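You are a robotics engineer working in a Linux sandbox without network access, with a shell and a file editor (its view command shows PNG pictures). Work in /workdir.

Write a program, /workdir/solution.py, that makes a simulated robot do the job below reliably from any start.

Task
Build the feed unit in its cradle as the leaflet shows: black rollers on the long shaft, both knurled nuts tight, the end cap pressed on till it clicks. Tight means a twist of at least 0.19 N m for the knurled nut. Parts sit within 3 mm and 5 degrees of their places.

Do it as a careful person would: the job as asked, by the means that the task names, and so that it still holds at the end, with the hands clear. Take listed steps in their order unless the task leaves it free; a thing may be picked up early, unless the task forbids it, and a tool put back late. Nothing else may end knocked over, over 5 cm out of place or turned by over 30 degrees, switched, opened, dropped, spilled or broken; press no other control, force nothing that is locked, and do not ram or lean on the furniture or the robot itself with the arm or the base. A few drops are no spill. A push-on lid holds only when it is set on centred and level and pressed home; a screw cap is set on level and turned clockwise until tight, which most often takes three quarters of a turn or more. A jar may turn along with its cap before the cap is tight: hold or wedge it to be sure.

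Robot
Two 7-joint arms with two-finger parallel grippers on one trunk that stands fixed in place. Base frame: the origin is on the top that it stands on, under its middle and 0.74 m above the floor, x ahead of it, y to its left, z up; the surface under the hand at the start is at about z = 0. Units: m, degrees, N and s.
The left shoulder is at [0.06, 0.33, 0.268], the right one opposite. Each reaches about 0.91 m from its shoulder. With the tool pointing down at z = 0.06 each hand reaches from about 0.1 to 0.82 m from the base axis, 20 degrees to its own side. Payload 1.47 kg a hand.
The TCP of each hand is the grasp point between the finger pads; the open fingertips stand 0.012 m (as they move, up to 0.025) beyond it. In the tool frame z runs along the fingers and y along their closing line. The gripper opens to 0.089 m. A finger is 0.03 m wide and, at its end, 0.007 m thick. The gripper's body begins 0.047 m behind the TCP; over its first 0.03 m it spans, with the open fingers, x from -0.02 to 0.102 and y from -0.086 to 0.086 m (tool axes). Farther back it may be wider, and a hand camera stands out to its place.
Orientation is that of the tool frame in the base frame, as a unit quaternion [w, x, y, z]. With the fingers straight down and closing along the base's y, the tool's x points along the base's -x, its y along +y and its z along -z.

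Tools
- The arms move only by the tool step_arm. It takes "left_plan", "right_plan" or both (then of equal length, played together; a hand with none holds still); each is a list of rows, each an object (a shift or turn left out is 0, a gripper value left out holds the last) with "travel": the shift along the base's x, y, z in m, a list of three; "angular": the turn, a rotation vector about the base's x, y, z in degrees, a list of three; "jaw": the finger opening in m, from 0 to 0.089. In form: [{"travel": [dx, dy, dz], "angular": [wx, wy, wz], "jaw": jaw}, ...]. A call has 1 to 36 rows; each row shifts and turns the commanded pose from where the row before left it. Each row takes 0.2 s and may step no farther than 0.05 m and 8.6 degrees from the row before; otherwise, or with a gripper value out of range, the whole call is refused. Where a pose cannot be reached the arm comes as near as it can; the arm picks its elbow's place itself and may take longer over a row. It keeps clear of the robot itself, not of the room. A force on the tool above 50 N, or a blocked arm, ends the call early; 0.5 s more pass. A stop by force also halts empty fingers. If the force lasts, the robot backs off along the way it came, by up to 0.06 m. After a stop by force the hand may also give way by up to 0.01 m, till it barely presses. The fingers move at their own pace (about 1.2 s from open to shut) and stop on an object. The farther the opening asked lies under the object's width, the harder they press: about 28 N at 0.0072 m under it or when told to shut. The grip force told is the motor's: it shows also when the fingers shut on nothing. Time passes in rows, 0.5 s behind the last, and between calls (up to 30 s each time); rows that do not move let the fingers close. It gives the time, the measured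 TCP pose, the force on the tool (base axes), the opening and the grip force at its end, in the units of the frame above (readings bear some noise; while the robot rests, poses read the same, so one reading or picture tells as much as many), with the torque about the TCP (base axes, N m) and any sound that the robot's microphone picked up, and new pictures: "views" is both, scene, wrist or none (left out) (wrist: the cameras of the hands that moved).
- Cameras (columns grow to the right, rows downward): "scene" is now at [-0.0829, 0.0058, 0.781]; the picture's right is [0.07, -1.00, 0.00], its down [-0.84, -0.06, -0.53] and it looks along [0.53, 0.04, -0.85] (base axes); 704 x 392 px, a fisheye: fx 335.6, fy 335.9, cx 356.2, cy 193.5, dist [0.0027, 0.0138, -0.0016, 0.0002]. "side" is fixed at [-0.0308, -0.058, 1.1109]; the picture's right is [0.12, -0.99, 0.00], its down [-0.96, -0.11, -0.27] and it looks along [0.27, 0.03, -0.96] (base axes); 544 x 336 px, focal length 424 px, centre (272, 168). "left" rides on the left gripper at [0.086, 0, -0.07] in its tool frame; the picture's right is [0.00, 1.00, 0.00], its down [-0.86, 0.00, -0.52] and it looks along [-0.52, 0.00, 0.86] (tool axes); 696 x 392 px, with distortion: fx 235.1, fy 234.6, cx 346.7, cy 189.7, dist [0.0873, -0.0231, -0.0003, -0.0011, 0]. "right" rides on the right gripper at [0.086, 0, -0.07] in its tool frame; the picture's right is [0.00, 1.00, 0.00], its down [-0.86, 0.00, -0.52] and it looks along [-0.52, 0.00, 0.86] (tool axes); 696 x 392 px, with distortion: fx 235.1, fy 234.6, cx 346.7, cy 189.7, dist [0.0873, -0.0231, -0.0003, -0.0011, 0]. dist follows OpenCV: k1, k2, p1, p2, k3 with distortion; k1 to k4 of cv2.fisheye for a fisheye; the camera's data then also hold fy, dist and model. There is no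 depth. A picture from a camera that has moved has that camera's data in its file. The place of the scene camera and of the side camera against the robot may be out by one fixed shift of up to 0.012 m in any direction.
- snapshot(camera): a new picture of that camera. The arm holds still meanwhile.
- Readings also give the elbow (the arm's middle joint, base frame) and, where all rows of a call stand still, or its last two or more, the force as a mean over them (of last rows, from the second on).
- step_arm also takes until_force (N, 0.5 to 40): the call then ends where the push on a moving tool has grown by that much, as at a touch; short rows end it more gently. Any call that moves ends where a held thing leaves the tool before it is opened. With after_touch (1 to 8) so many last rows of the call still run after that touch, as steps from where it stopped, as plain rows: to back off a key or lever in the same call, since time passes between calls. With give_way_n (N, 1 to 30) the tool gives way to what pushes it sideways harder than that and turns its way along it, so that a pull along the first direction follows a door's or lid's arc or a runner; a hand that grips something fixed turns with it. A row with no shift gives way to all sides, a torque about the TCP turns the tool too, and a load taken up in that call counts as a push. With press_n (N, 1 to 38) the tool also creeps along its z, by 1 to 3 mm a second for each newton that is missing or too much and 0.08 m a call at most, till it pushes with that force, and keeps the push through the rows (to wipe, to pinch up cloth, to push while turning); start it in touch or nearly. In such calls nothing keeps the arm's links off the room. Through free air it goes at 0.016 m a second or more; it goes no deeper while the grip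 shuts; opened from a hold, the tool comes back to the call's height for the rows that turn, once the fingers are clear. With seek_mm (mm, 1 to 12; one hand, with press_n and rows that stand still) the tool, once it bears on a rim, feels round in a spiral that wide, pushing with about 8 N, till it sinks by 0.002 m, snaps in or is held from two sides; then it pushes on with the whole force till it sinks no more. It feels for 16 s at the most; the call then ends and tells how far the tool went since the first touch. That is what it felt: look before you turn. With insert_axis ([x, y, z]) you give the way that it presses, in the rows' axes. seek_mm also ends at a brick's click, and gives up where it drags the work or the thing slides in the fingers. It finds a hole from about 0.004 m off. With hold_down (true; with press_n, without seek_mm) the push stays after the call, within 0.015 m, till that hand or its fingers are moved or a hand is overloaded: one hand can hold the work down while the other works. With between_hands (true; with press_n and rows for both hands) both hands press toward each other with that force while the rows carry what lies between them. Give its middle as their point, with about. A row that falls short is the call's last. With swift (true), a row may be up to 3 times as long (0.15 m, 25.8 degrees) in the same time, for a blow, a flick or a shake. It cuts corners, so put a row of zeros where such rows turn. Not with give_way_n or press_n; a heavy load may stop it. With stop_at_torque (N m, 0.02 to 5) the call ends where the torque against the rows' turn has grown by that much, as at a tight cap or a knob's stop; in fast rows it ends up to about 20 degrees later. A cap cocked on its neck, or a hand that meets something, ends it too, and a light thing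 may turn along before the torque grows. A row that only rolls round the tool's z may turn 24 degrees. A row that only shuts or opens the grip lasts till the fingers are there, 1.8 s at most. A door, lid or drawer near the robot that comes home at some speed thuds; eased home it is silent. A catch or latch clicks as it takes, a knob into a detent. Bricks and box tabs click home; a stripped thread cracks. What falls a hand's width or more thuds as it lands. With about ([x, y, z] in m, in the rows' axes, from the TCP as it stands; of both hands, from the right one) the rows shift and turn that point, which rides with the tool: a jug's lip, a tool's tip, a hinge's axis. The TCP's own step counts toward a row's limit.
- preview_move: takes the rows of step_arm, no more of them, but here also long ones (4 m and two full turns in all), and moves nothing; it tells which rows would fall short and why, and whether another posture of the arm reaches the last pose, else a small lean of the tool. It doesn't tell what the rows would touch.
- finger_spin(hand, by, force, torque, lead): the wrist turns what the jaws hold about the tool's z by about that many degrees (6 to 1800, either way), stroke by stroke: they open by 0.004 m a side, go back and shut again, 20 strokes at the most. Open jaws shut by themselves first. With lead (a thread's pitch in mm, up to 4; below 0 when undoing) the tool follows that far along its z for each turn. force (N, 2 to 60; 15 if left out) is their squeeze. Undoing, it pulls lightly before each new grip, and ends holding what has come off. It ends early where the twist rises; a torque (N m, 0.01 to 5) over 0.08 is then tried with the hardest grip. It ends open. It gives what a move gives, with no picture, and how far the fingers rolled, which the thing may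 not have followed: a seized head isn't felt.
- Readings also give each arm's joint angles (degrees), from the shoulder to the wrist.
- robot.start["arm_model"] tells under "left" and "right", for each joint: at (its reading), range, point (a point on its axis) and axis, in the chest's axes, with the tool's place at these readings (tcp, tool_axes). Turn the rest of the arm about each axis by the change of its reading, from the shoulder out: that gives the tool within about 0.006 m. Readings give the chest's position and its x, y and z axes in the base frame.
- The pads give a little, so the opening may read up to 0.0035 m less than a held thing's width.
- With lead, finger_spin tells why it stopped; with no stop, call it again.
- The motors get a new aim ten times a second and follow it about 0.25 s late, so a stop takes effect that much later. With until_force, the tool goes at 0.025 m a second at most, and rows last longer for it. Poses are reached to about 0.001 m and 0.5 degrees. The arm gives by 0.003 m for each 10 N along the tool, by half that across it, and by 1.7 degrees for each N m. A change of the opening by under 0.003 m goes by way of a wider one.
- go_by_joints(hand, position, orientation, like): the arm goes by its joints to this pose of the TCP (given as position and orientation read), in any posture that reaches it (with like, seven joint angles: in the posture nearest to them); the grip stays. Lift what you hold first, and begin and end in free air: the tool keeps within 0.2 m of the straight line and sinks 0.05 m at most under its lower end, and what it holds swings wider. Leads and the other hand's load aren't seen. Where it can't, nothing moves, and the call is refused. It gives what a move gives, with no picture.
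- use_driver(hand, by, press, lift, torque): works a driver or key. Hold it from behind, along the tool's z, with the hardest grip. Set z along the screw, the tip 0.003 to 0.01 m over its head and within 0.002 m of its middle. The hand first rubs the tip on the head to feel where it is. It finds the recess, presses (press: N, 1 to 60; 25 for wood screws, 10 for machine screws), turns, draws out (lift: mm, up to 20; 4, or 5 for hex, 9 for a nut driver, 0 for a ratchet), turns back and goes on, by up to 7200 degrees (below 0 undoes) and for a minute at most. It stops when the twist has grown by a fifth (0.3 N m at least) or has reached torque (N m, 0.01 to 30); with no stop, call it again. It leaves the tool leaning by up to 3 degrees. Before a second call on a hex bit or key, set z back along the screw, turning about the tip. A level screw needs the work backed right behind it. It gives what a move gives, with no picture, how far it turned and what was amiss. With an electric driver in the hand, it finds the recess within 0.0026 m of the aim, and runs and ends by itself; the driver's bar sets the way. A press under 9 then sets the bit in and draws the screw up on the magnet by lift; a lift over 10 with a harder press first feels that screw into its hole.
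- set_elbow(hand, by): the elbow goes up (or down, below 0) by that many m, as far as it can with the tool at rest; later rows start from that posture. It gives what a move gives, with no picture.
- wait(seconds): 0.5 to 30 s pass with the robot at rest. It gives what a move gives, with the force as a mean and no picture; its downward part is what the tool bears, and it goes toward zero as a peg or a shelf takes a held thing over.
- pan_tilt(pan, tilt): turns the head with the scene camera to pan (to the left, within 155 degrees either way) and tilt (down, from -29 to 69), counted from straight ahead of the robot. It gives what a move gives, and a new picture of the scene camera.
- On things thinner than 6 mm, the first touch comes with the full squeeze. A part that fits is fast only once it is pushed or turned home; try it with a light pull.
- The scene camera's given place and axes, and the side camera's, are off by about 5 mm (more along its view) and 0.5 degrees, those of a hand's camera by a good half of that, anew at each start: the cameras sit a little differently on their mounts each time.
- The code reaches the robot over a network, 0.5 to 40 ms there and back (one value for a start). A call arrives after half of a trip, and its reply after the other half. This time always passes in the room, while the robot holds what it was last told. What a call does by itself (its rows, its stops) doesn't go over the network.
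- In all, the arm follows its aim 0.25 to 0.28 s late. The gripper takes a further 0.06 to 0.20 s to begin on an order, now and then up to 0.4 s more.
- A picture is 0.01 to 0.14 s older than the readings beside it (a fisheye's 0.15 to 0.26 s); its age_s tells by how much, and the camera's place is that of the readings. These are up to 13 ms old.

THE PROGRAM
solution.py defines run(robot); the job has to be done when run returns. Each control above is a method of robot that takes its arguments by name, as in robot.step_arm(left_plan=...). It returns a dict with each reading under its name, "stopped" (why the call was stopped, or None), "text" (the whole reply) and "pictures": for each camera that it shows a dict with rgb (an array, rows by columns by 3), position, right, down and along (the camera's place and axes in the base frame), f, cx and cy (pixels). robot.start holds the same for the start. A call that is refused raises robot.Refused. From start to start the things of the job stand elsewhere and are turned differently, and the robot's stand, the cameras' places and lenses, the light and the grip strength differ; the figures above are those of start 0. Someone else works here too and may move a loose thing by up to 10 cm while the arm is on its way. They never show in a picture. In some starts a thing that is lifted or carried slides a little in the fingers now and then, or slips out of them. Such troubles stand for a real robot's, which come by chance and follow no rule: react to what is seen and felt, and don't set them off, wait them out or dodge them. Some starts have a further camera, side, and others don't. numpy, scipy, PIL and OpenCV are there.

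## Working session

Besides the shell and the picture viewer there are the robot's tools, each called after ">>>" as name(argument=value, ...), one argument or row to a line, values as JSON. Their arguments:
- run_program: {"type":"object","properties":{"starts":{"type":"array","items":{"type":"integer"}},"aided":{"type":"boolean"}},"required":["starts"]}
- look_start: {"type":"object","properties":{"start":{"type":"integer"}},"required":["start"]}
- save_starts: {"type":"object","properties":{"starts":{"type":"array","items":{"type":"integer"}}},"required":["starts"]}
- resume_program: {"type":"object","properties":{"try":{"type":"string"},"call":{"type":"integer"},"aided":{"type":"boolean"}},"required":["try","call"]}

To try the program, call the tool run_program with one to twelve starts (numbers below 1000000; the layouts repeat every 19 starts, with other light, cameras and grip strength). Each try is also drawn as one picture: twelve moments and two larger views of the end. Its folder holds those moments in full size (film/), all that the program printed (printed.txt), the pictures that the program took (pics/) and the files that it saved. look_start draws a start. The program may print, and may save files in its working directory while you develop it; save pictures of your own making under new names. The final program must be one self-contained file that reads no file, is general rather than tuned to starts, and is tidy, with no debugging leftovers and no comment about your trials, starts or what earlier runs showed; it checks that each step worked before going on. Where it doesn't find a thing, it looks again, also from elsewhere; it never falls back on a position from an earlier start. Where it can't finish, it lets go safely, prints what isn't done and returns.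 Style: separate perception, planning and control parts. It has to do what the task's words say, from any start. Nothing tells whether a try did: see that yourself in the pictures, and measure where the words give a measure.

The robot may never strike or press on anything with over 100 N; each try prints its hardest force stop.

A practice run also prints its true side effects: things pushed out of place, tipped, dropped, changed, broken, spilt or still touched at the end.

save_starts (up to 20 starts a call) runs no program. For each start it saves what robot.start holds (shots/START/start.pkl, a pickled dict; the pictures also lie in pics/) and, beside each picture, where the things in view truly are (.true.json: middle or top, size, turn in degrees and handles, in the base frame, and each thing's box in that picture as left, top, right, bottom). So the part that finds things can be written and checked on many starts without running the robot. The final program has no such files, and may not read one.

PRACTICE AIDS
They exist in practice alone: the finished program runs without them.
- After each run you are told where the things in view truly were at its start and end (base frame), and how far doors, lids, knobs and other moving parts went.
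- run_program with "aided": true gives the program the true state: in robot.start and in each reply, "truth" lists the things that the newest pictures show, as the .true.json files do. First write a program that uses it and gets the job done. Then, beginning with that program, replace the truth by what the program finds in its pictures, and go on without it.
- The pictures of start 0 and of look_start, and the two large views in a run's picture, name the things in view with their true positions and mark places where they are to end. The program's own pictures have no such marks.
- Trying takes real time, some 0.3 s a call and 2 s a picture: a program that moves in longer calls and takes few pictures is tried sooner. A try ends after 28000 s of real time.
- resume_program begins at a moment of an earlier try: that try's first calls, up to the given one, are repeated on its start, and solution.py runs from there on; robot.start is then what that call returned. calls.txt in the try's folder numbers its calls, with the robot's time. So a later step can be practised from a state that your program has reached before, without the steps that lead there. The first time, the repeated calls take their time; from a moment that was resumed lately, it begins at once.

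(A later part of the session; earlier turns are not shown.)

```bash
cd /workdir; cat dev/src/c_plan.py
```

```text
# ======================================================================================================================
# Planning
# ======================================================================================================================

Pose = namedtuple("Pose", "place axes")

FINGERS_DOWN = np.diag([-1.0, 1.0, -1.0])
CAMERA_PLACE, CAMERA_AXES = np.array([0.086, 0, -0.07]), np.array([[0, 1, 0], [-0.86, 0, -0.52], [-0.52, 0, 0.86]]).T
WIDE_OPEN = 0.089
HAND_LENGTH = 0.247
TRAVEL_HEIGHT = 0.21
NEAREST = 0.25
ROLL_RANGE = (28, 332)
WRIST_RANGE = (0.155, 0.62)
ROW_TRAVEL, ROW_TURN = 0.048, 8.4
ARM_FEET = [(0.06, 0.33), (0.06, -0.33)]


def tool_axes(yaw, tilt=0.0):
    """Fingers down with the camera looking along yaw; a tilt swings the fingertips that way too."""
    return turn_z(yaw) @ turn_y(-tilt) @ FINGERS_DOWN


def leaning(direction, upright=UP):
    """The shortest rotation from upright to direction, as a rotation vector."""
    return unit(np.cross(upright, direction)) * np.arccos(np.clip(upright @ direction, -1, 1))


def yaw_and_lean(axes):
    lean = leaning(axes[:, 2], -UP)
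    return heading(-Rotation.from_rotvec(-lean).apply(axes[:, 0])), lean


def roll_of(pose, shoulder):
    """The tool's yaw counted from the arm's own direction, which is what the last joint limits."""
    return (yaw_and_lean(pose.axes)[0] - heading(pose.place - shoulder)) % 360


def flange_and_wrist(pose, shoulder):
    """Where the hand joins the arm, and the middle of the wrist, which stands off the tool's axis."""
    flange = pose.place - HAND_LENGTH * pose.axes[:, 2]
    outward = at_height(flange - shoulder, 0)
    return flange, flange - 0.076 * unit(outward - (outward @ pose.axes[:, 2]) * pose.axes[:, 2])


def in_reach(pose, shoulder):
    """Whether the arm gets there with its elbow up, neither folded nor stretched, clear of the mast and the other arm."""
    flange, wrist = flange_and_wrist(pose, shoulder)
    outward = at_height(flange - shoulder, 0)
    by_mast = shoulder + outward * np.clip(-shoulder @ outward / (outward @ outward), 0, 1)
    return (apart(wrist, shoulder) > WRIST_RANGE[0] and np.linalg.norm(wrist - shoulder) < WRIST_RANGE[1]
            and wrist[2] > 0.08 and apart(by_mast, (0, 0)) > 0.11
            and min(apart(point, shoulder * [1, -1, 1]) for point in (flange, (flange + pose.place) / 2)) > 0.23
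            and ROLL_RANGE[0] <= roll_of(pose, shoulder) <= ROLL_RANGE[1])


def raised(pose, height):
    """The pose lifted to at least this height. Next to an arm's foot it is also drawn back along the fingers."""
    rise = max(height - pose.place[2], 0)
    back = np.clip(2 * (0.13 - min(apart(pose.place, foot) for foot in ARM_FEET)), 0, rise)
    return Pose(at_height(pose.place - back * pose.axes[:, 2], pose.place[2] + rise), pose.axes)


def just_above(pose):
    return raised(pose, pose.place[2] + 25 * MM)


def can_drop_to(pose, shoulder):
    return in_reach(pose, shoulder) and in_reach(raised(pose, TRAVEL_HEIGHT), shoulder)


def shifted(pose, travel):
    return Pose(pose.place + travel, pose.axes)


def spun(pose, centre, angles):
    """The pose turned by each of the angles about the upright line through centre."""
    return [Pose(centre + turn @ (pose.place - centre), turn @ pose.axes) for turn in map(turn_z, angles)]


def in_tool(thing, pose):
    """A thing's pose in the frame of the tool."""
    return Thing(thing.kind, (thing.place - pose.place) @ pose.axes, pose.axes.T @ thing.axes, thing.score)


def from_tool(held, pose):
    """A held thing's pose in the base frame."""
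    return Thing(held.kind, pose.place + pose.axes @ held.place, pose.axes @ held.axes, held.score)


def holding_pose(held, place, axes):
    """The tool's pose with these axes that has the held part's underside at place."""
    return Pose(place - axes @ held.place, axes)


def swing(start, start_roll, end, shoulder, longest=ROW_TRAVEL):
    """Poses from start to end, one a row, that keep off the arm's own foot and within the last joint's range."""
    def measures(pose, roll):
        out = flange_and_wrist(pose, shoulder)[0] - shoulder
        return np.r_[heading(out), np.hypot(*out[:2]), out[:2], pose.place[2], heading(pose.place - shoulder) + roll,
                     yaw_and_lean(pose.axes)[1]]

    def between(share):
        azimuth, radius, x, y, height, yaw, *lean = first + share * (last - first)
        flange = shoulder + turn_z(azimuth)[:, 0] * max(np.hypot(x, y), min(radius, NEAREST))
        axes = Rotation.from_rotvec(lean).as_matrix() @ tool_axes(yaw)
        return Pose(at_height(flange + HAND_LENGTH * axes[:, 2], height), axes)

    first, last = measures(start, start_roll), measures(end, roll_of(end, shoulder))
    for count in itertools.count(1):
        poses = [between(share) for share in np.linspace(0, 1, count + 1)]
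        if len(rows_through(poses, longest)) == count:
            return poses[1:]


def rows_through(poses, longest=ROW_TRAVEL):
    """The rows of step_arm that lead straight from each pose to the next."""
    rows = []
    for start, end in zip(poses, poses[1:]):
        travel, turn = end.place - start.place, Rotation.from_matrix(end.axes @ start.axes.T).as_rotvec(degrees=True)
        count = 1 + int(max(np.linalg.norm(travel) / longest, np.linalg.norm(turn) / ROW_TURN))
        rows += [{"travel": (travel / count).tolist(), "angular": (turn / count).tolist()} for _ in range(count)]
    return rows


def fingertip(jaw):
    """How far the fingertips stand beyond the TCP; the fingers swing on links."""
    return np.sqrt(0.055 ** 2 - (jaw / 2 - 0.009) ** 2) - 0.030


def finger_drop(axes, jaw):
    """How far the fingers' lowest corner lies below the TCP."""
    return 15 * MM * abs(axes[2, 0]) - fingertip(jaw) * axes[2, 2]


@functools.lru_cache(maxsize=None)
def hand_points(jaw):
    """Points on the undersides of the fingers, knuckles, body and camera, in the tool frame."""
    def patch(xs, ys, z):
        grid = np.meshgrid(*(np.linspace(a, b, 2 + int((b - a) / 7)) for a, b in (xs, ys)), z)
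        return np.stack(grid, -1).reshape(-1, 3)

    half, tip = jaw / 2 / MM, fingertip(jaw) / MM
    one_side = [patch((-15, 15), (half, half + 7), tip), patch((-15, 15), (half, half + 12), tip - 20),
                patch((-13, 13), (half, half + 28), tip - 44), patch((-10, 10), (half, min(0.85 * half + 54, 86)), -33),
                patch((-20, 27), (0, 52), -42), patch((-38, 38), (0, 52), (-75, -105)),
                patch((-46, 46), (0, 46), (-140, -170, -200)), patch((72, 108), (0, 14), (-62, -93)),
                patch((42, 72), (0, 8), -93), patch((-56, -32), (0, 15), (-78, -115))]
    return np.concatenate([points * [1, side, 1] for points in one_side for side in (1, -1)]) * MM


def arm_points(pose, jaw, shoulder):
    """Points on the undersides of the hand and the wrist, in the base frame."""
    return np.concatenate([pose.place + hand_points(jaw) @ pose.axes.T]
                          + [joint + circle(0.05, -0.045, 24)[0] for joint in flange_and_wrist(pose, shoulder)])


def columns(thing):
    """A thing as upright columns that stand on the bench: rows of x, y, top and radius."""
    def grid(along, across, height, radius):
        ticks = (np.linspace(-half, half, 2 + int(half / radius * 1.5)) for half in (along - radius, across - radius))
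        return [(*thing.point(a, b, height), radius) for a, b in itertools.product(*ticks)]

    kind = thing.kind
    if kind is None:
        return [(*thing.point(LEAFLET_LEAN * z + 0.01, across, z + 0.005), 0.012)
                for z in np.linspace(0, LEAFLET_HEIGHT, 18)
                for across in np.linspace(-1, 1, 30) * (LEAFLET_WIDTH / 2 - 0.008)]
    if isinstance(kind, Slab):
        return (grid(kind.length / 2, kind.width / 2, kind.height, 5 * MM)
                + [(*thing.point(*top), radius) for *top, radius in kind.posts])
    lying = np.hypot(*thing.axes[:2, 2])
    return [(*(thing.point(up=z) + lying * radius * UP), radius)
            for radius, low, high in kind.steps for z in np.linspace(low, high, 2 + int(lying * (high - low) / radius))]


def surroundings(cradle):
    """The wall behind the work place and the neighbouring work places, as columns so wide that their sides are straight."""
    radius = 20.0
    return [(*cradle.point(0, -0.35 - radius, 0.8), radius)] + [
        (*cradle.point(side * (distance + radius), 0, height), radius)
        for side in (1, -1) for distance, height in ((0.41, 0.05), (0.49, 0.18))]


class Obstacles:
    """What the hand has to keep clear of, as maps of heights. Of a thing that is to be taken, only the posts count."""

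    ROBOT = [(*foot, 0.5, 0.066) for foot in ARM_FEET] + [(0.005, 0, 0.11, 0.068), (0, 0, 0.8, 0.03)]
    CORNER, CELLS = np.array([-0.3, -1.1]), np.array([1400, 2200])
    MARGINS = tuple(np.array([16, 11, 7, 4, 2, 1]) * MM)

    def __init__(self, things, taken=None):
        self.columns = self.ROBOT + [column for thing in things if thing is not taken for column in columns(thing)]
        self.columns += surroundings(next(thing for thing in things if thing.kind is CRADLE))
        if taken and taken.kind is FRAME:
            self.columns += columns(taken)[-len(FRAME.posts):]
        self.maps = {}

    def heights(self, points, margin):
        """The height of the highest obstacle within margin of each of the points."""
        if margin not in self.maps:
            self.maps[margin] = np.zeros(self.CELLS[::-1], np.float32)
            for *centre, top, radius in sorted(self.columns, key=lambda column: column[2]):
                cell = np.round((centre - self.CORNER) / MM).astype(int).tolist()
                cv2.circle(self.maps[margin], cell, round((radius + margin) / MM), float(top), -1)
        cells = np.clip(np.round((points[:, :2] - self.CORNER) / MM).astype(int), 0, self.CELLS - 1)
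        return self.maps[margin][cells[:, 1], cells[:, 0]]

    def overlap(self, points, margin):
        """How far the points would have to rise to clear all that is within margin of them."""
        return np.max(self.heights(points, margin) - points[:, 2])

    def clearance(self, points):
        """About how far the points can shift sideways before they meet something."""
        return next((margin for margin in self.MARGINS if self.overlap(points, margin) < 0), 0.0)


def resting_heights(things, kind):
    """A function that tells, for middles of a fallen part, how high above the bench it could have come to rest.

    The height is below zero where that room is taken by one of the things.
    """
    props = np.array([column for thing in things if thing.kind for column in columns(thing)])
    reach = kind.size / 2

    def floors(middles):
        spots, which = np.unique(np.round(middles[:, :2] / 0.005) * 0.005, axis=0, return_inverse=True)
        near = props[np.linalg.norm(props[:, :2] - spots.mean(axis=0), axis=1) < 0.1 + reach]
        under = np.hypot(spots[:, :1] - near[:, 0], spots[:, 1:] - near[:, 1]) < near[:, 3] + reach
        heights = np.max(under * near[:, 2], axis=1, initial=0)[which.ravel()]
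        for thing in things:
            x, y, z = np.abs((middles - (thing.middle if thing.kind else thing.point(0.1))) @ thing.axes).T
            if thing.kind is None:
                heights[(x < 0.1) & (y < LEAFLET_WIDTH / 2)] = -1
            elif isinstance(thing.kind, Slab):
                heights[(x < thing.kind.length / 2) & (y < thing.kind.width / 2) & (z < thing.kind.height / 2)] = -1
            else:
                heights[(np.hypot(x, y) < thing.kind.radius + 3 * MM) & (z < thing.kind.height / 2 + 2 * MM)] = -1
        return heights

    return floors


def underside(thing):
    """Points that cover a thing's footprint, at its lowest height."""
    return np.array([at_height(column, thing.extent()[0]) for column in columns(thing)])


def low_path(poses, held, jaw, shoulder, obstacles):
    """The poses, at heights that carry a held part in one arch a little above all that is in the way."""
    heights = []
    for pose in poses:
        points = np.concatenate([arm_points(pose, jaw, shoulder), underside(from_tool(held, pose))])
        tops = np.clip(obstacles.heights(points, 25 * MM), 10 * MM, 0.2)
        heights.append(pose.place[2] + np.max(tops + 16 * MM - points[:, 2]))
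    heights = [max(heights[max(index - 1, 0):index + 2]) for index in range(len(poses))]
    heights = np.minimum(np.maximum.accumulate(heights), np.maximum.accumulate(heights[::-1])[::-1])
    return [Pose(at_height(pose.place, height), pose.axes) for pose, height in zip(poses, heights)]


# The fingertips' height over the underside of a part that is held for fitting. Where the fingertips are lower than
# LOWEST_BY_SHAFT, the long shaft meets the palm: parts that sit lower on a shaft slide the rest of the way.
HOLD_HEIGHTS = {BUSH: 10.8 * MM, NUT: 3 * MM, LONG_SHAFT: 90 * MM, SHORT_SHAFT: 85 * MM}
DEEPEST_HOLD, FINGER_ROOM, LOWEST_BY_SHAFT = 2.2 * MM, 8 * MM, 73 * MM
TILTS = -75, -58, -45, -30, -20, -10, 0, 8, 15, 24, 32

Grasp = namedtuple("Grasp", "cost pose width")
Plan = namedtuple("Plan", "cost arm thing width start goal fits")


def like_turns(thing):
    """The turns about the upright that leave a thing as it is."""
    if isinstance(thing.kind, Slab):
        return [0, 180]
    return range(0, 360, 10) if abs(wrap(thing.lean, 180)) < 10 else [0]


def grasp_at(point, yaw, tilt, offset, lowest, width):
    """The tool's pose with the fingers' lowest corner at that height and point between them, offset along their width."""
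    axes = tool_axes(yaw, tilt)
    place = point - offset * axes[:, 0]
    return Pose(place + axes[:, 2] * (lowest + finger_drop(axes, width) - place[2]) / axes[2, 2], axes)


def fitting_grasps(thing):
    """The ways to take a thing such that it can go straight into the unit."""
    kind = thing.kind
    if isinstance(kind, Slab):
        return [grasp for grasp in all_grasps(thing) if grasp.width == kind.width]
    if kind.slender and thing.lean > 45:
        return list(all_grasps(thing))
    width = 2 * kind.steps[-1, 0]
    lowest = thing.place[2] + HOLD_HEIGHTS.get(kind, DEEPEST_HOLD)
    return [Grasp(0, grasp_at(thing.place, 0, 0, 0, lowest, width), width)] * (thing.lean < 1)


def all_grasps(thing):
    """The ways to take a thing, however it lies. Those cost more that lean, are off centre or take in little of it."""
    kind, lowest, way = thing.kind, thing.extent()[0] + DEEPEST_HOLD, heading(thing.axes[:, 2])
    if isinstance(kind, Slab):
        for tilt, lever in itertools.product(TILTS[3:], np.arange(-26, 27, 2) * MM):
            yield Grasp(abs(tilt) / 20 + abs(lever) / 0.04,
                        grasp_at(thing.middle, thing.yaw, tilt, lever + 0.3 * tilt * MM, lowest, kind.width), kind.width)
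        for (along, _, _, radius), turn, tilt in itertools.product(kind.posts, (90, -90), TILTS[2:]):
            yield Grasp(abs(tilt) / 50,
                        grasp_at(thing.point(along, 0, 0.07), thing.yaw + turn, tilt, 0, lowest + 0.05, 2 * radius), 2 * radius)
        return
    widest = kind.steps[kind.steps[:, 0] == kind.radius]
    contacts = np.array([thing.point(up=z) for z in np.arange(widest[0, 1] + MM / 2, widest[-1, 2], MM)])
    point, width = thing.point(up=68 * MM) if kind.slender else contacts.mean(axis=0), 2 * kind.radius
    yaws = [way] if len(like_turns(thing)) > 1 else [way, way + 180]
    for yaw, tilt, offset in itertools.product(yaws, TILTS[1:], np.arange(-9, 10, 3) * MM):
        pose = grasp_at(point, yaw, tilt, offset, lowest - (thing.lean > 45) * MM, width)
        x, _, z = ((contacts - pose.place) @ pose.axes).T
        bite = np.clip(np.minimum(15 * MM - abs(x), fingertip(width) - z) / (3 * MM), 0, 1).sum()
        if bite > 3:
            yield Grasp(abs(tilt) / 150 + abs(offset) / 0.1 + 5 / bite, pose, width)
    if not kind.slender and abs(thing.lean - 90) < 25:
        for yaw, tilt in itertools.product([way - 90, way + 90], TILTS[3:]):
            width = kind.height + 2 * kind.radius * abs(thing.axes[2, 2])
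            yield Grasp(1 + abs(tilt) / 50, grasp_at(thing.middle, yaw, tilt, 0, lowest, width), width)


def set_downs(held, width):
    """The ways to put a held part down at the origin, as (cost, pose, whether it ends upright)."""
    for tilt in TILTS[1:]:
        axes = tool_axes(0, tilt)
        part = from_tool(held, Pose(np.zeros(3), axes))
        lean = abs(wrap(part.lean, 180)) if part.kind.reversible else part.lean
        bottom = min(part.extent()[0], -finger_drop(axes, width))
        upright = lean < 0.65 * part.kind.tips_at
        cost = (lean / part.kind.tips_at if upright else 3 + max(lean, 80) / 10) + (part.extent()[0] - bottom) / 0.012
        yield cost, Pose(-at_height(part.middle, bottom), axes), upright


def release_height(step):
    """The height of a part's underside at which the fingers let go of it."""
    lowest = LOWEST_BY_SHAFT - DEEPEST_HOLD
    return max(step.seat, lowest) if step.entry > lowest else step.seat


# Where a hand goes to look: ahead, to its own side and up (in m), and its yaw to its own side. The first list counts
# from the robot's base, the others from the cradle.
CRADLE_STATIONS = [(0.38, 0.17, 0.33, 180), (0.42, 0.4, 0.33, 180), (0.3, 0.25, 0.3, -90), (0.5, 0.15, 0.3, 180)]
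NEAR_STATIONS = [(0.13, 0.3, 0.25, -90), (0, 0.3, 0.25, -90), (0, 0.2, 0.25, 180), (-0.07, 0.05, 0.25, 90),
                 (0.13, 0.1, 0.25, 90)]
FAR_STATIONS = [(0.05, 0.33, 0.3, 90), (0.2, 0.33, 0.33, 150), (-0.06, 0.34, 0.28, 180), (0.02, 0.08, 0.24, 180),
                (-0.12, 0.04, 0.24, -130), (-0.04, 0.14, 0.3, -70)]


def station(origin, offset, shoulder):
    """A pose to look from, given as an offset for either arm and brought within that arm's range."""
    side = np.sign(shoulder[1])
    out = origin + np.multiply(offset[:3], [1, side, 1]) - at_height(shoulder, 0)
    azimuth, roll = heading(out), (side * offset[3] - heading(out)) % 360
    place = shoulder + turn_z(azimuth)[:, 0] * np.clip(np.hypot(*out[:2]), NEAREST, 0.55)
    return Pose(at_height(place, out[2]), tool_axes(azimuth + np.clip(roll, ROLL_RANGE[0] + 5, ROLL_RANGE[1] - 5)))


def close_stations(point, shoulder, obstacles):
    """Up to three poses from which a hand's camera sees point closely from different sides."""
    options = []
    for roll, tilt, distance, aside in itertools.product(range(30, 331, 15), (0, 20, -25), (0.16, 0.19, 0.23, 0.28, 0.34),
                                                         ((0, 0), (0, -0.5), (0.5, -0.2), (-0.5, -0.2))):
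        axes = tool_axes(heading(point - shoulder) + roll, tilt)
        sight = axes @ unit(CAMERA_AXES @ [*aside, 1])
        options.append((distance + abs(tilt) / 500 + 0.1 * np.hypot(*aside) + abs(wrap(roll - 60, 120)) / 6000,
                        sight, Pose(point - distance * sight - axes @ CAMERA_PLACE, axes)))
    options.sort(key=lambda option: option[0])
    sights, stations = [], []
    for least_angle, (_, sight, pose) in itertools.product((42, 20), options):
        if (len(stations) < 3 and all(sight @ other < np.cos(np.radians(least_angle)) for other in sights)
                and pose.place[2] > point[2] + 0.055 and sight[2] < -0.55 and can_drop_to(pose, shoulder)
                and obstacles.overlap(raised(pose, TRAVEL_HEIGHT).place[None], 0.07) < -0.02
                and obstacles.overlap(arm_points(pose, WIDE_OPEN, shoulder), 16 * MM) < -0.015):
            sights.append(sight)
            stations.append(pose)
    return sorted(stations, key=lambda pose: roll_of(pose, shoulder))


def seat_stations(seat, shoulder, roll):
    """Poses above a place in the unit from which the camera looks across the cradle, the nearest to roll first."""
    poses = [Pose(at_height(seat.place, 0.19), tool_axes(seat.yaw + turn)) for turn in (70, 110, -70, -110)]
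    return sorted((pose for pose in poses if in_reach(pose, shoulder)), key=lambda pose: abs(roll_of(pose, shoulder) - roll))


class Planner:
    """Chooses the arm, the grasp and the goal for moving one thing, among the others that stand on the bench."""

    def __init__(self, thing, things, cradle, arms):
        self.thing, self.cradle, self.arms = thing, cradle, arms
        self.obstacles = Obstacles(things, thing)

    def cost_of(self, pose, jaw, arm):
        """What it costs to come down to this pose from above: more where room is tight, infinite where there is none."""
        if not can_drop_to(pose, arm.shoulder):
            return np.inf
        room = self.obstacles.clearance(arm_points(pose, jaw, arm.shoulder))
        failures = sum(apart(pose.place, failed.place) < 0.01 and np.trace(pose.axes.T @ failed.axes) > 2.8
                       for failed in arm.failed_poses)
        return 3 * MM / room + failures if room else np.inf

    def costed(self, poses, jaw, arm):
        """The poses that the arm can take, as (cost, roll, pose)."""
        costs = [self.cost_of(pose, jaw, arm) for pose in poses]
        return [(cost, roll_of(pose, arm.shoulder), pose) for cost, pose in zip(costs, poses) if cost < np.inf]

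    def starts(self, grasp, arm):
        poses = spun(grasp.pose, self.thing.middle, like_turns(self.thing))
        return [(cost + grasp.cost + 0.15 * arm.parked + abs(roll - arm.roll) / 3600, roll, pose)
                for cost, roll, pose in self.costed(poses, grasp.width + FINGER_ROOM, arm)]

    def joined_up(self, arm, grasp, starts, goals, fits):
        return [Plan(start_cost + goal_cost + abs(goal_roll - start_roll) / 1800, arm, self.thing, grasp.width, start, goal, fits)
                for start_cost, start_roll, start in starts for goal_cost, goal_roll, goal in goals]

    def fitters(self):
        return [arm for arm in self.arms if 0.23 < apart(self.cradle.place, arm.shoulder) < 0.62]

    def is_handy(self):
        """Whether an arm that reaches the cradle can take the thing for fitting, with room to spare."""
        return any(cost < 1.2 for grasp in fitting_grasps(self.thing) for arm in self.fitters()
                   for cost, _, _ in self.starts(grasp, arm))

    def plans_to_fit(self, step):
        """Plans that take the thing straight to its place in the unit."""
        place, plans = self.cradle.point(step.along, 0, release_height(step)), []
        for grasp, arm in itertools.product(fitting_grasps(self.thing), self.arms):
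            starts = self.starts(grasp, arm)
            if starts:
                held, axes = in_tool(self.thing, grasp.pose), tool_axes(self.cradle.yaw)
                axes = Rotation.from_rotvec(-leaning(axes @ held.axes[:, 2])).as_matrix() @ axes
                goals = spun(Pose(place - axes @ held.place, axes), place, like_turns(Thing(step.kind, place)))
                plans += self.joined_up(arm, grasp, starts, self.costed(goals, grasp.width + FINGER_ROOM, arm), True)
        return plans

    def free_spots(self):
        """The roomiest spots near the cradle that an arm can fetch a part from."""
        spots = np.array([spot for spot in self.cradle.place + lattice([-0.2, -0.3, 0], [0.16, 0.3, 0], 0.02)
                          if spot[0] > 0.14 and all(apart(spot, arm.shoulder) > 0.26 for arm in self.arms)
                          and any(apart(spot, arm.shoulder) < 0.6 for arm in self.fitters())])
        room = sum((self.obstacles.heights(spots, margin) <= most).astype(float)
                   for margin, most in ((0.03, 0), (0.045, 0), (0.06, 0), (0.08, 0.03), (0.12, 0.03)))
        kept = []
        for spot in spots[np.argsort(np.linalg.norm(spots - self.thing.place, axis=1) - 0.12 * room)]:
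            if all(apart(spot, other) > 0.05 for other in kept):
                kept.append(spot)
        return kept[:30]

    def plans_to_set_aside(self):
        """Plans that put the thing on a free spot, upright or else as near to upright as the hand can turn it."""
        options = []
        for grasp in all_grasps(self.thing):
            ways = sorted(set_downs(in_tool(self.thing, grasp.pose), grasp.width), key=lambda way: way[0])
            options += [(grasp.cost + cost, grasp, pose, upright) for cost, pose, upright in ways[:1]]
        spots, plans = self.free_spots(), []
        for cost, grasp, pose, upright in sorted(options, key=lambda option: option[0]):
            if plans and cost + 1 > min(plan.cost for plan in plans):
                break
            for arm in self.arms:
                starts = self.starts(grasp._replace(cost=cost), arm)
                if starts:
                    plans += self.joined_up(arm, grasp, starts, self.resting_poses(arm, grasp, pose, upright, spots), False)
        return plans

    def resting_poses(self, arm, grasp, pose, upright, spots):
        """The first few poses at the spots that leave room to put the part down and to take it again."""
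        held, jaw, goals = in_tool(self.thing, grasp.pose), grasp.width + 3 * FINGER_ROOM, []
        for rank, spot in enumerate(spots):
            for cost, roll, goal in self.costed(spun(shifted(pose, spot + MM * UP), spot, range(0, 360, 20)), jaw, arm):
                again = grasp_at(spot, yaw_and_lean(goal.axes)[0], 0 if upright else TILTS[-1], 0, DEEPEST_HOLD, jaw)
                cost += 0.03 * rank + (0 if upright else min(self.cost_of(again, jaw, arm), 1.5))
                if not self.obstacles.heights(underside(from_tool(held, goal)), 0.03).any():
                    goals.append((cost, roll, goal))
            if len(goals) > 25:
                break
        return goals
```

```bash
cd /workdir; sed -n 1,260p dev/src/d_act.py
```

```text
# ======================================================================================================================
# Control
# ======================================================================================================================

GUARDED_BELOW = 0.15
LIGHT_FORCE, GUARD_FORCE, CAP_FORCE = 2.8, 6, 18
SLOW_ROW, CARRYING_ROW = 1.1 * MM, 26 * MM
FEELING_OFFSETS = np.concatenate([circle(radius * MM, count=count)[0] for radius, count in ((0, 2), (1.2, 5), (2.6, 8))])


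class Trouble(Exception):
    """A step did not work."""


class Defeat(Exception):
    """The work cannot go on."""


class Arm:
    """One arm with its gripper and camera. held is the part between its fingers, in the tool frame."""

    def __init__(self, robot, name):
        self.robot, self.name, self.reply = robot, name, robot.start
        self.shoulder = np.add(robot.start["chest position"], robot.start["arm_model"][name]["point"][0])
        self.side = np.sign(self.shoulder[1])
        self.mount, self.gains = np.zeros(6), np.ones(3)
        self.parked = False
        self.held, self.held_width = None, 0.0
        self.failed_poses, self.sounds = [], ""

    def read(self, reading):
        return np.array(self.reply[f"{self.name}_{reading}"], float)

    @property
    def pose(self):
        return Pose(self.read("position"), Rotation.from_quat(np.roll(self.read("orientation"), -1)).as_matrix())

    @property
    def width(self):
        return float(self.read("gripper_width"))

    @property
    def roll(self):
        by_joint = 180 + self.side * self.read("joint angles")[6]
        return by_joint + wrap(roll_of(self.pose, self.shoulder) - by_joint)

    @property
    def twisted(self):
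        """Whether the elbow has swung far round or the wrist has flipped over."""
        joints = self.read("joint angles")
        return max(abs(joints[2]), abs(joints[4])) > 100 or joints[5] < 0

    @property
    def load(self):
        return from_tool(self.held, self.pose)

    def play(self, rows_from_here, **options):
        """Plays the rows that the function gives, and watches the grip. Gives why they ended early, or None."""
        self.parked = False
        for _ in range(3):
            rows, stopped = rows_from_here(), None
            while rows and not stopped:
                self.reply, rows = self.robot.step_arm(**{f"{self.name}_plan": rows[:36]}, **options), rows[36:]
                self.sounds += str(self.reply.get("heard", ""))
                stopped = self.reply["stopped"] or ("out of reach" if "out of reach" in self.reply["text"] else None)
            if self.held and self.width < self.held_width - 4 * MM:
                kind, self.held = self.held.kind, None
                raise Trouble(f"the {kind.name} slipped out of the fingers")
            if "left the tool" not in str(stopped):
                break
        return stopped

    def move(self, goal, longest=ROW_TRAVEL, **options):
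        return self.play(lambda: rows_through([self.pose, goal], longest), **options)

    def set_jaw(self, jaw):
        self.play(lambda: [{"jaw": min(max(jaw, 0), WIDE_OPEN)}])

    def arrive(self, goal, stopped):
        pose = self.pose
        if np.linalg.norm(pose.place - goal.place) > (3 if stopped else 15) * MM or np.trace(pose.axes.T @ goal.axes) < 2.997:
            self.failed_poses.append(goal)
            raise Trouble(f"the {self.name} hand did not get to {np.round(goal.place, 3)} ({stopped})")

    def travel(self, goal, height=TRAVEL_HEIGHT, jaw=WIDE_OPEN):
        """Takes the empty hand up to at least this height, across while the jaw is set, and down to goal."""
        def rows():
            clear = just_above(self.pose) if self.pose.place[2] < GUARDED_BELOW else self.pose
            start = raised(clear, height)
            across = rows_through([start, *swing(start, self.roll, raised(goal, height), self.shoulder), goal])
            across[0]["jaw"] = jaw
            return rows_through([self.pose, clear, start]) + across

        self.arrive(goal, self.play(rows))

    def carry(self, goal, obstacles):
        """Takes the held part gently to goal or above it, no higher than the things on the way call for."""
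        def rows():
            start = just_above(self.pose)
            path = low_path([start, *swing(start, self.roll, goal, self.shoulder, CARRYING_ROW)],
                            self.held, round(self.held_width, 3), self.shoulder, obstacles)
            return rows_through([self.pose, start, *path, raised(goal, path[-1].place[2])], CARRYING_ROW)

        stopped = self.play(rows)
        self.arrive(raised(goal, self.pose.place[2]), stopped)

    def descend(self, goal):
        self.arrive(goal, self.move(goal, until_force=GUARD_FORCE))

    def settle(self, goal, within=0.4 * MM):
        """Corrects for the joints' friction until the held part's underside, or else the TCP, is where goal has it."""
        point = self.held.place if self.held else np.zeros(3)
        for _ in range(6):
            pose = self.pose
            error = goal.place - pose.place + (goal.axes - pose.axes) @ point
            if np.hypot(*error[:2]) < within and abs(error[2]) < within + 0.3 * MM:
                break
            self.move(shifted(pose, 0.8 * error))

    def feel_down(self, depth, force=LIGHT_FORCE):
        """Goes slowly down by depth or until something bears the hand. Tells whether something did."""
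        return bool(self.move(shifted(self.pose, -depth * UP), SLOW_ROW, until_force=force))

    def stir(self):
        """Leads the held part once round a small circle while pressing it lightly down."""
        pose, ring = self.pose, circle(0.8 * MM, count=8)[0]
        rows = rows_through([pose, *(shifted(pose, point) for point in ring), pose])
        self.play(lambda: rows, press_n=LIGHT_FORCE, insert_axis=[0, 0, -1])

    def grip(self, thing, width, aside=0.0):
        """Shuts the fingers on a thing. That brings its middle to aside along their closing line."""
        self.set_jaw(0)
        if abs(self.width - width + 0.5 * MM) > (2.5 if thing.lean < 1 else 8) * MM or self.width < 5 * MM:
            self.failed_poses.append(self.pose)
            self.set_jaw(max(width, self.width) + FINGER_ROOM)
            raise Trouble(f"the fingers did not shut properly on the {thing.kind.name}")
        self.held, self.held_width = in_tool(thing, self.pose), self.width
        self.held.place[1] += aside - self.held.point(up=thing.kind.height / 2 * (thing.lean > 1))[1]

    def let_go(self):
        self.held = None
        self.set_jaw(self.held_width + FINGER_ROOM)

    def park(self):
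        """Takes the empty hand out to its own side, with the elbow up; by the joints where rows do not get it there."""
        if self.parked:
            return
        azimuth = 85 * self.side
        goal = Pose(at_height(self.shoulder + 0.35 * turn_z(azimuth)[:, 0], 0.35), tool_axes(azimuth + 180))
        with contextlib.suppress(Trouble):
            self.travel(goal, 0.26)
        if self.twisted or apart(self.pose.place, goal.place) > 0.05:
            self.move(raised(self.pose, goal.place[2]))
            if self.pose.place[2] < 0.2:
                raise Trouble(f"the {self.name} hand cannot rise")
            self.reply = self.robot.go_by_joints(
                hand=self.name, position=goal.place.tolist(), like=[-85, -15, 0, 115, 0, 80, 0],
                orientation=np.roll(Rotation.from_matrix(goal.axes).as_quat(), 1).tolist())
        self.parked = True

    def look(self):
        self.reply = self.robot.wait(seconds=0.5)
        return View(self.robot.snapshot(camera=self.name)["pictures"][self.name], self.mount, self.gains)


class Scout:
    """Takes the hand cameras round to find things. One arm works at a time while the other waits at the side."""

    def __init__(self, arms):
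        self.arms, self.bench, self.origin, self.first_views = arms, None, np.zeros(3), []

    def use(self, arm):
        for other in sorted(self.arms, key=lambda other: other is arm):
            if other is not arm or arm.twisted:
                other.park()
        return arm

    def look_from(self, arm, poses):
        """The views from those of the poses that the arm gets to."""
        views = []
        for pose in poses:
            if can_drop_to(pose, arm.shoulder):
                with contextlib.suppress(Trouble):
                    self.use(arm).travel(pose)
                    views.append(arm.look())
        return views

    def sweep(self, arm, offsets):
        return self.look_from(arm, [station(self.origin, offset, arm.shoulder) for offset in offsets])

    def find_cradle(self):
        for offset, arm in itertools.product(CRADLE_STATIONS, self.arms):
            for view in self.sweep(arm, [offset]):
                for cradle in find_slabs([view], CRADLE, (0.35, 0.1 * arm.side), (0.2, 0.45)):
                    return cradle
        raise Trouble("the cradle is not to be seen")

    def survey(self):
        """Finds the cradle, calibrates both cameras on it and lists what stands round it."""
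        cradle, estimates = self.find_cradle(), []
        self.origin = cradle.place
        for arm in self.arms:
            facing = heading(cradle.place - arm.shoulder) + 180
            views = self.sweep(arm, NEAR_STATIONS)
            close = self.look_from(arm, [Pose(cradle.point(up=0.18), tool_axes(facing + arm.side * turn))
                                         for turn in (-135, -45, 45, 135)])
            sightings = [(view, 0, seeming) for view in views + close if view.overlooks(cradle.place)
                         for seeming in find_slabs([view], CRADLE, cradle.place, 0.05)[:1]]
            if sightings:
                arm.mount, refined = calibrate(sightings, [sightings[0][2]], arm.mount)
                arm.gains = colour_gains([view for view, _, _ in sightings], refined[0])
                estimates += refined * (1 + 2 * len(close))
            for view in views + close:
                view.remount(arm.mount)
                view.balance(arm.gains)
            self.first_views += views + close
        if not estimates:
            raise Trouble("the cradle does not show clearly")
        yaw = cradle.yaw + np.mean([wrap(estimate.yaw - cradle.yaw, 180) for estimate in estimates])
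        self.bench = Bench(Thing(CRADLE, np.mean([estimate.place for estimate in estimates], axis=0), turn_z(yaw)))
        for part in self.bench.update(self.first_views):
            if self.bench.lacks(part.kind):
                self.bench.loose.append(part)
            elif part.kind in SMALL_PARTS and apart(part.place, cradle.place) > 0.36:
                self.bench.fixtures.append(part)
        if self.bench.lacking:
            self.look_again(FAR_STATIONS)
        return self.bench

    def look_again(self, offsets):
        """Brings the list of the parts that stand upright up to date. Gives the views."""
        views = [view for arm in sorted(self.arms, key=lambda arm: arm.parked) for view in self.sweep(arm, offsets)]
        if not views:
            raise Trouble("the hands cannot get round to look")
        for view in views:
            view.earlier = next((old for old in self.first_views if np.linalg.norm(old.eye - view.eye) < 4 * MM), None)
        for part in self.bench.update(views):
            self.admit(part)
        return views

    def search(self):
        """Looks over the bench again, and from other places if need be, for the parts that are lacking, any way up."""
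        bench = self.bench
        for offsets in (NEAR_STATIONS, FAR_STATIONS):
            views = self.look_again(offsets) if bench.lacking else []
            for kind in (kind for kind in bench.lacking if isinstance(kind, Round)):
                for guess in find_tumbled(kind, views, self.origin, bench.SPREAD, resting_heights(bench.things, kind))[:4]:
                    self.admit(guess)

    def sees_in_unit(self, arm, part, least):
        """Whether a part shows at this place in the unit. A doubtful view is followed by others."""
        scores = []
        for pose in seat_stations(part, arm.shoulder, arm.roll):
            scores += [seen_at_seat(part, view).score for view in self.look_from(arm, [pose])]
            if scores and np.mean(scores) > least + 0.08:
                break
        return bool(scores) and np.mean(scores) > least
```

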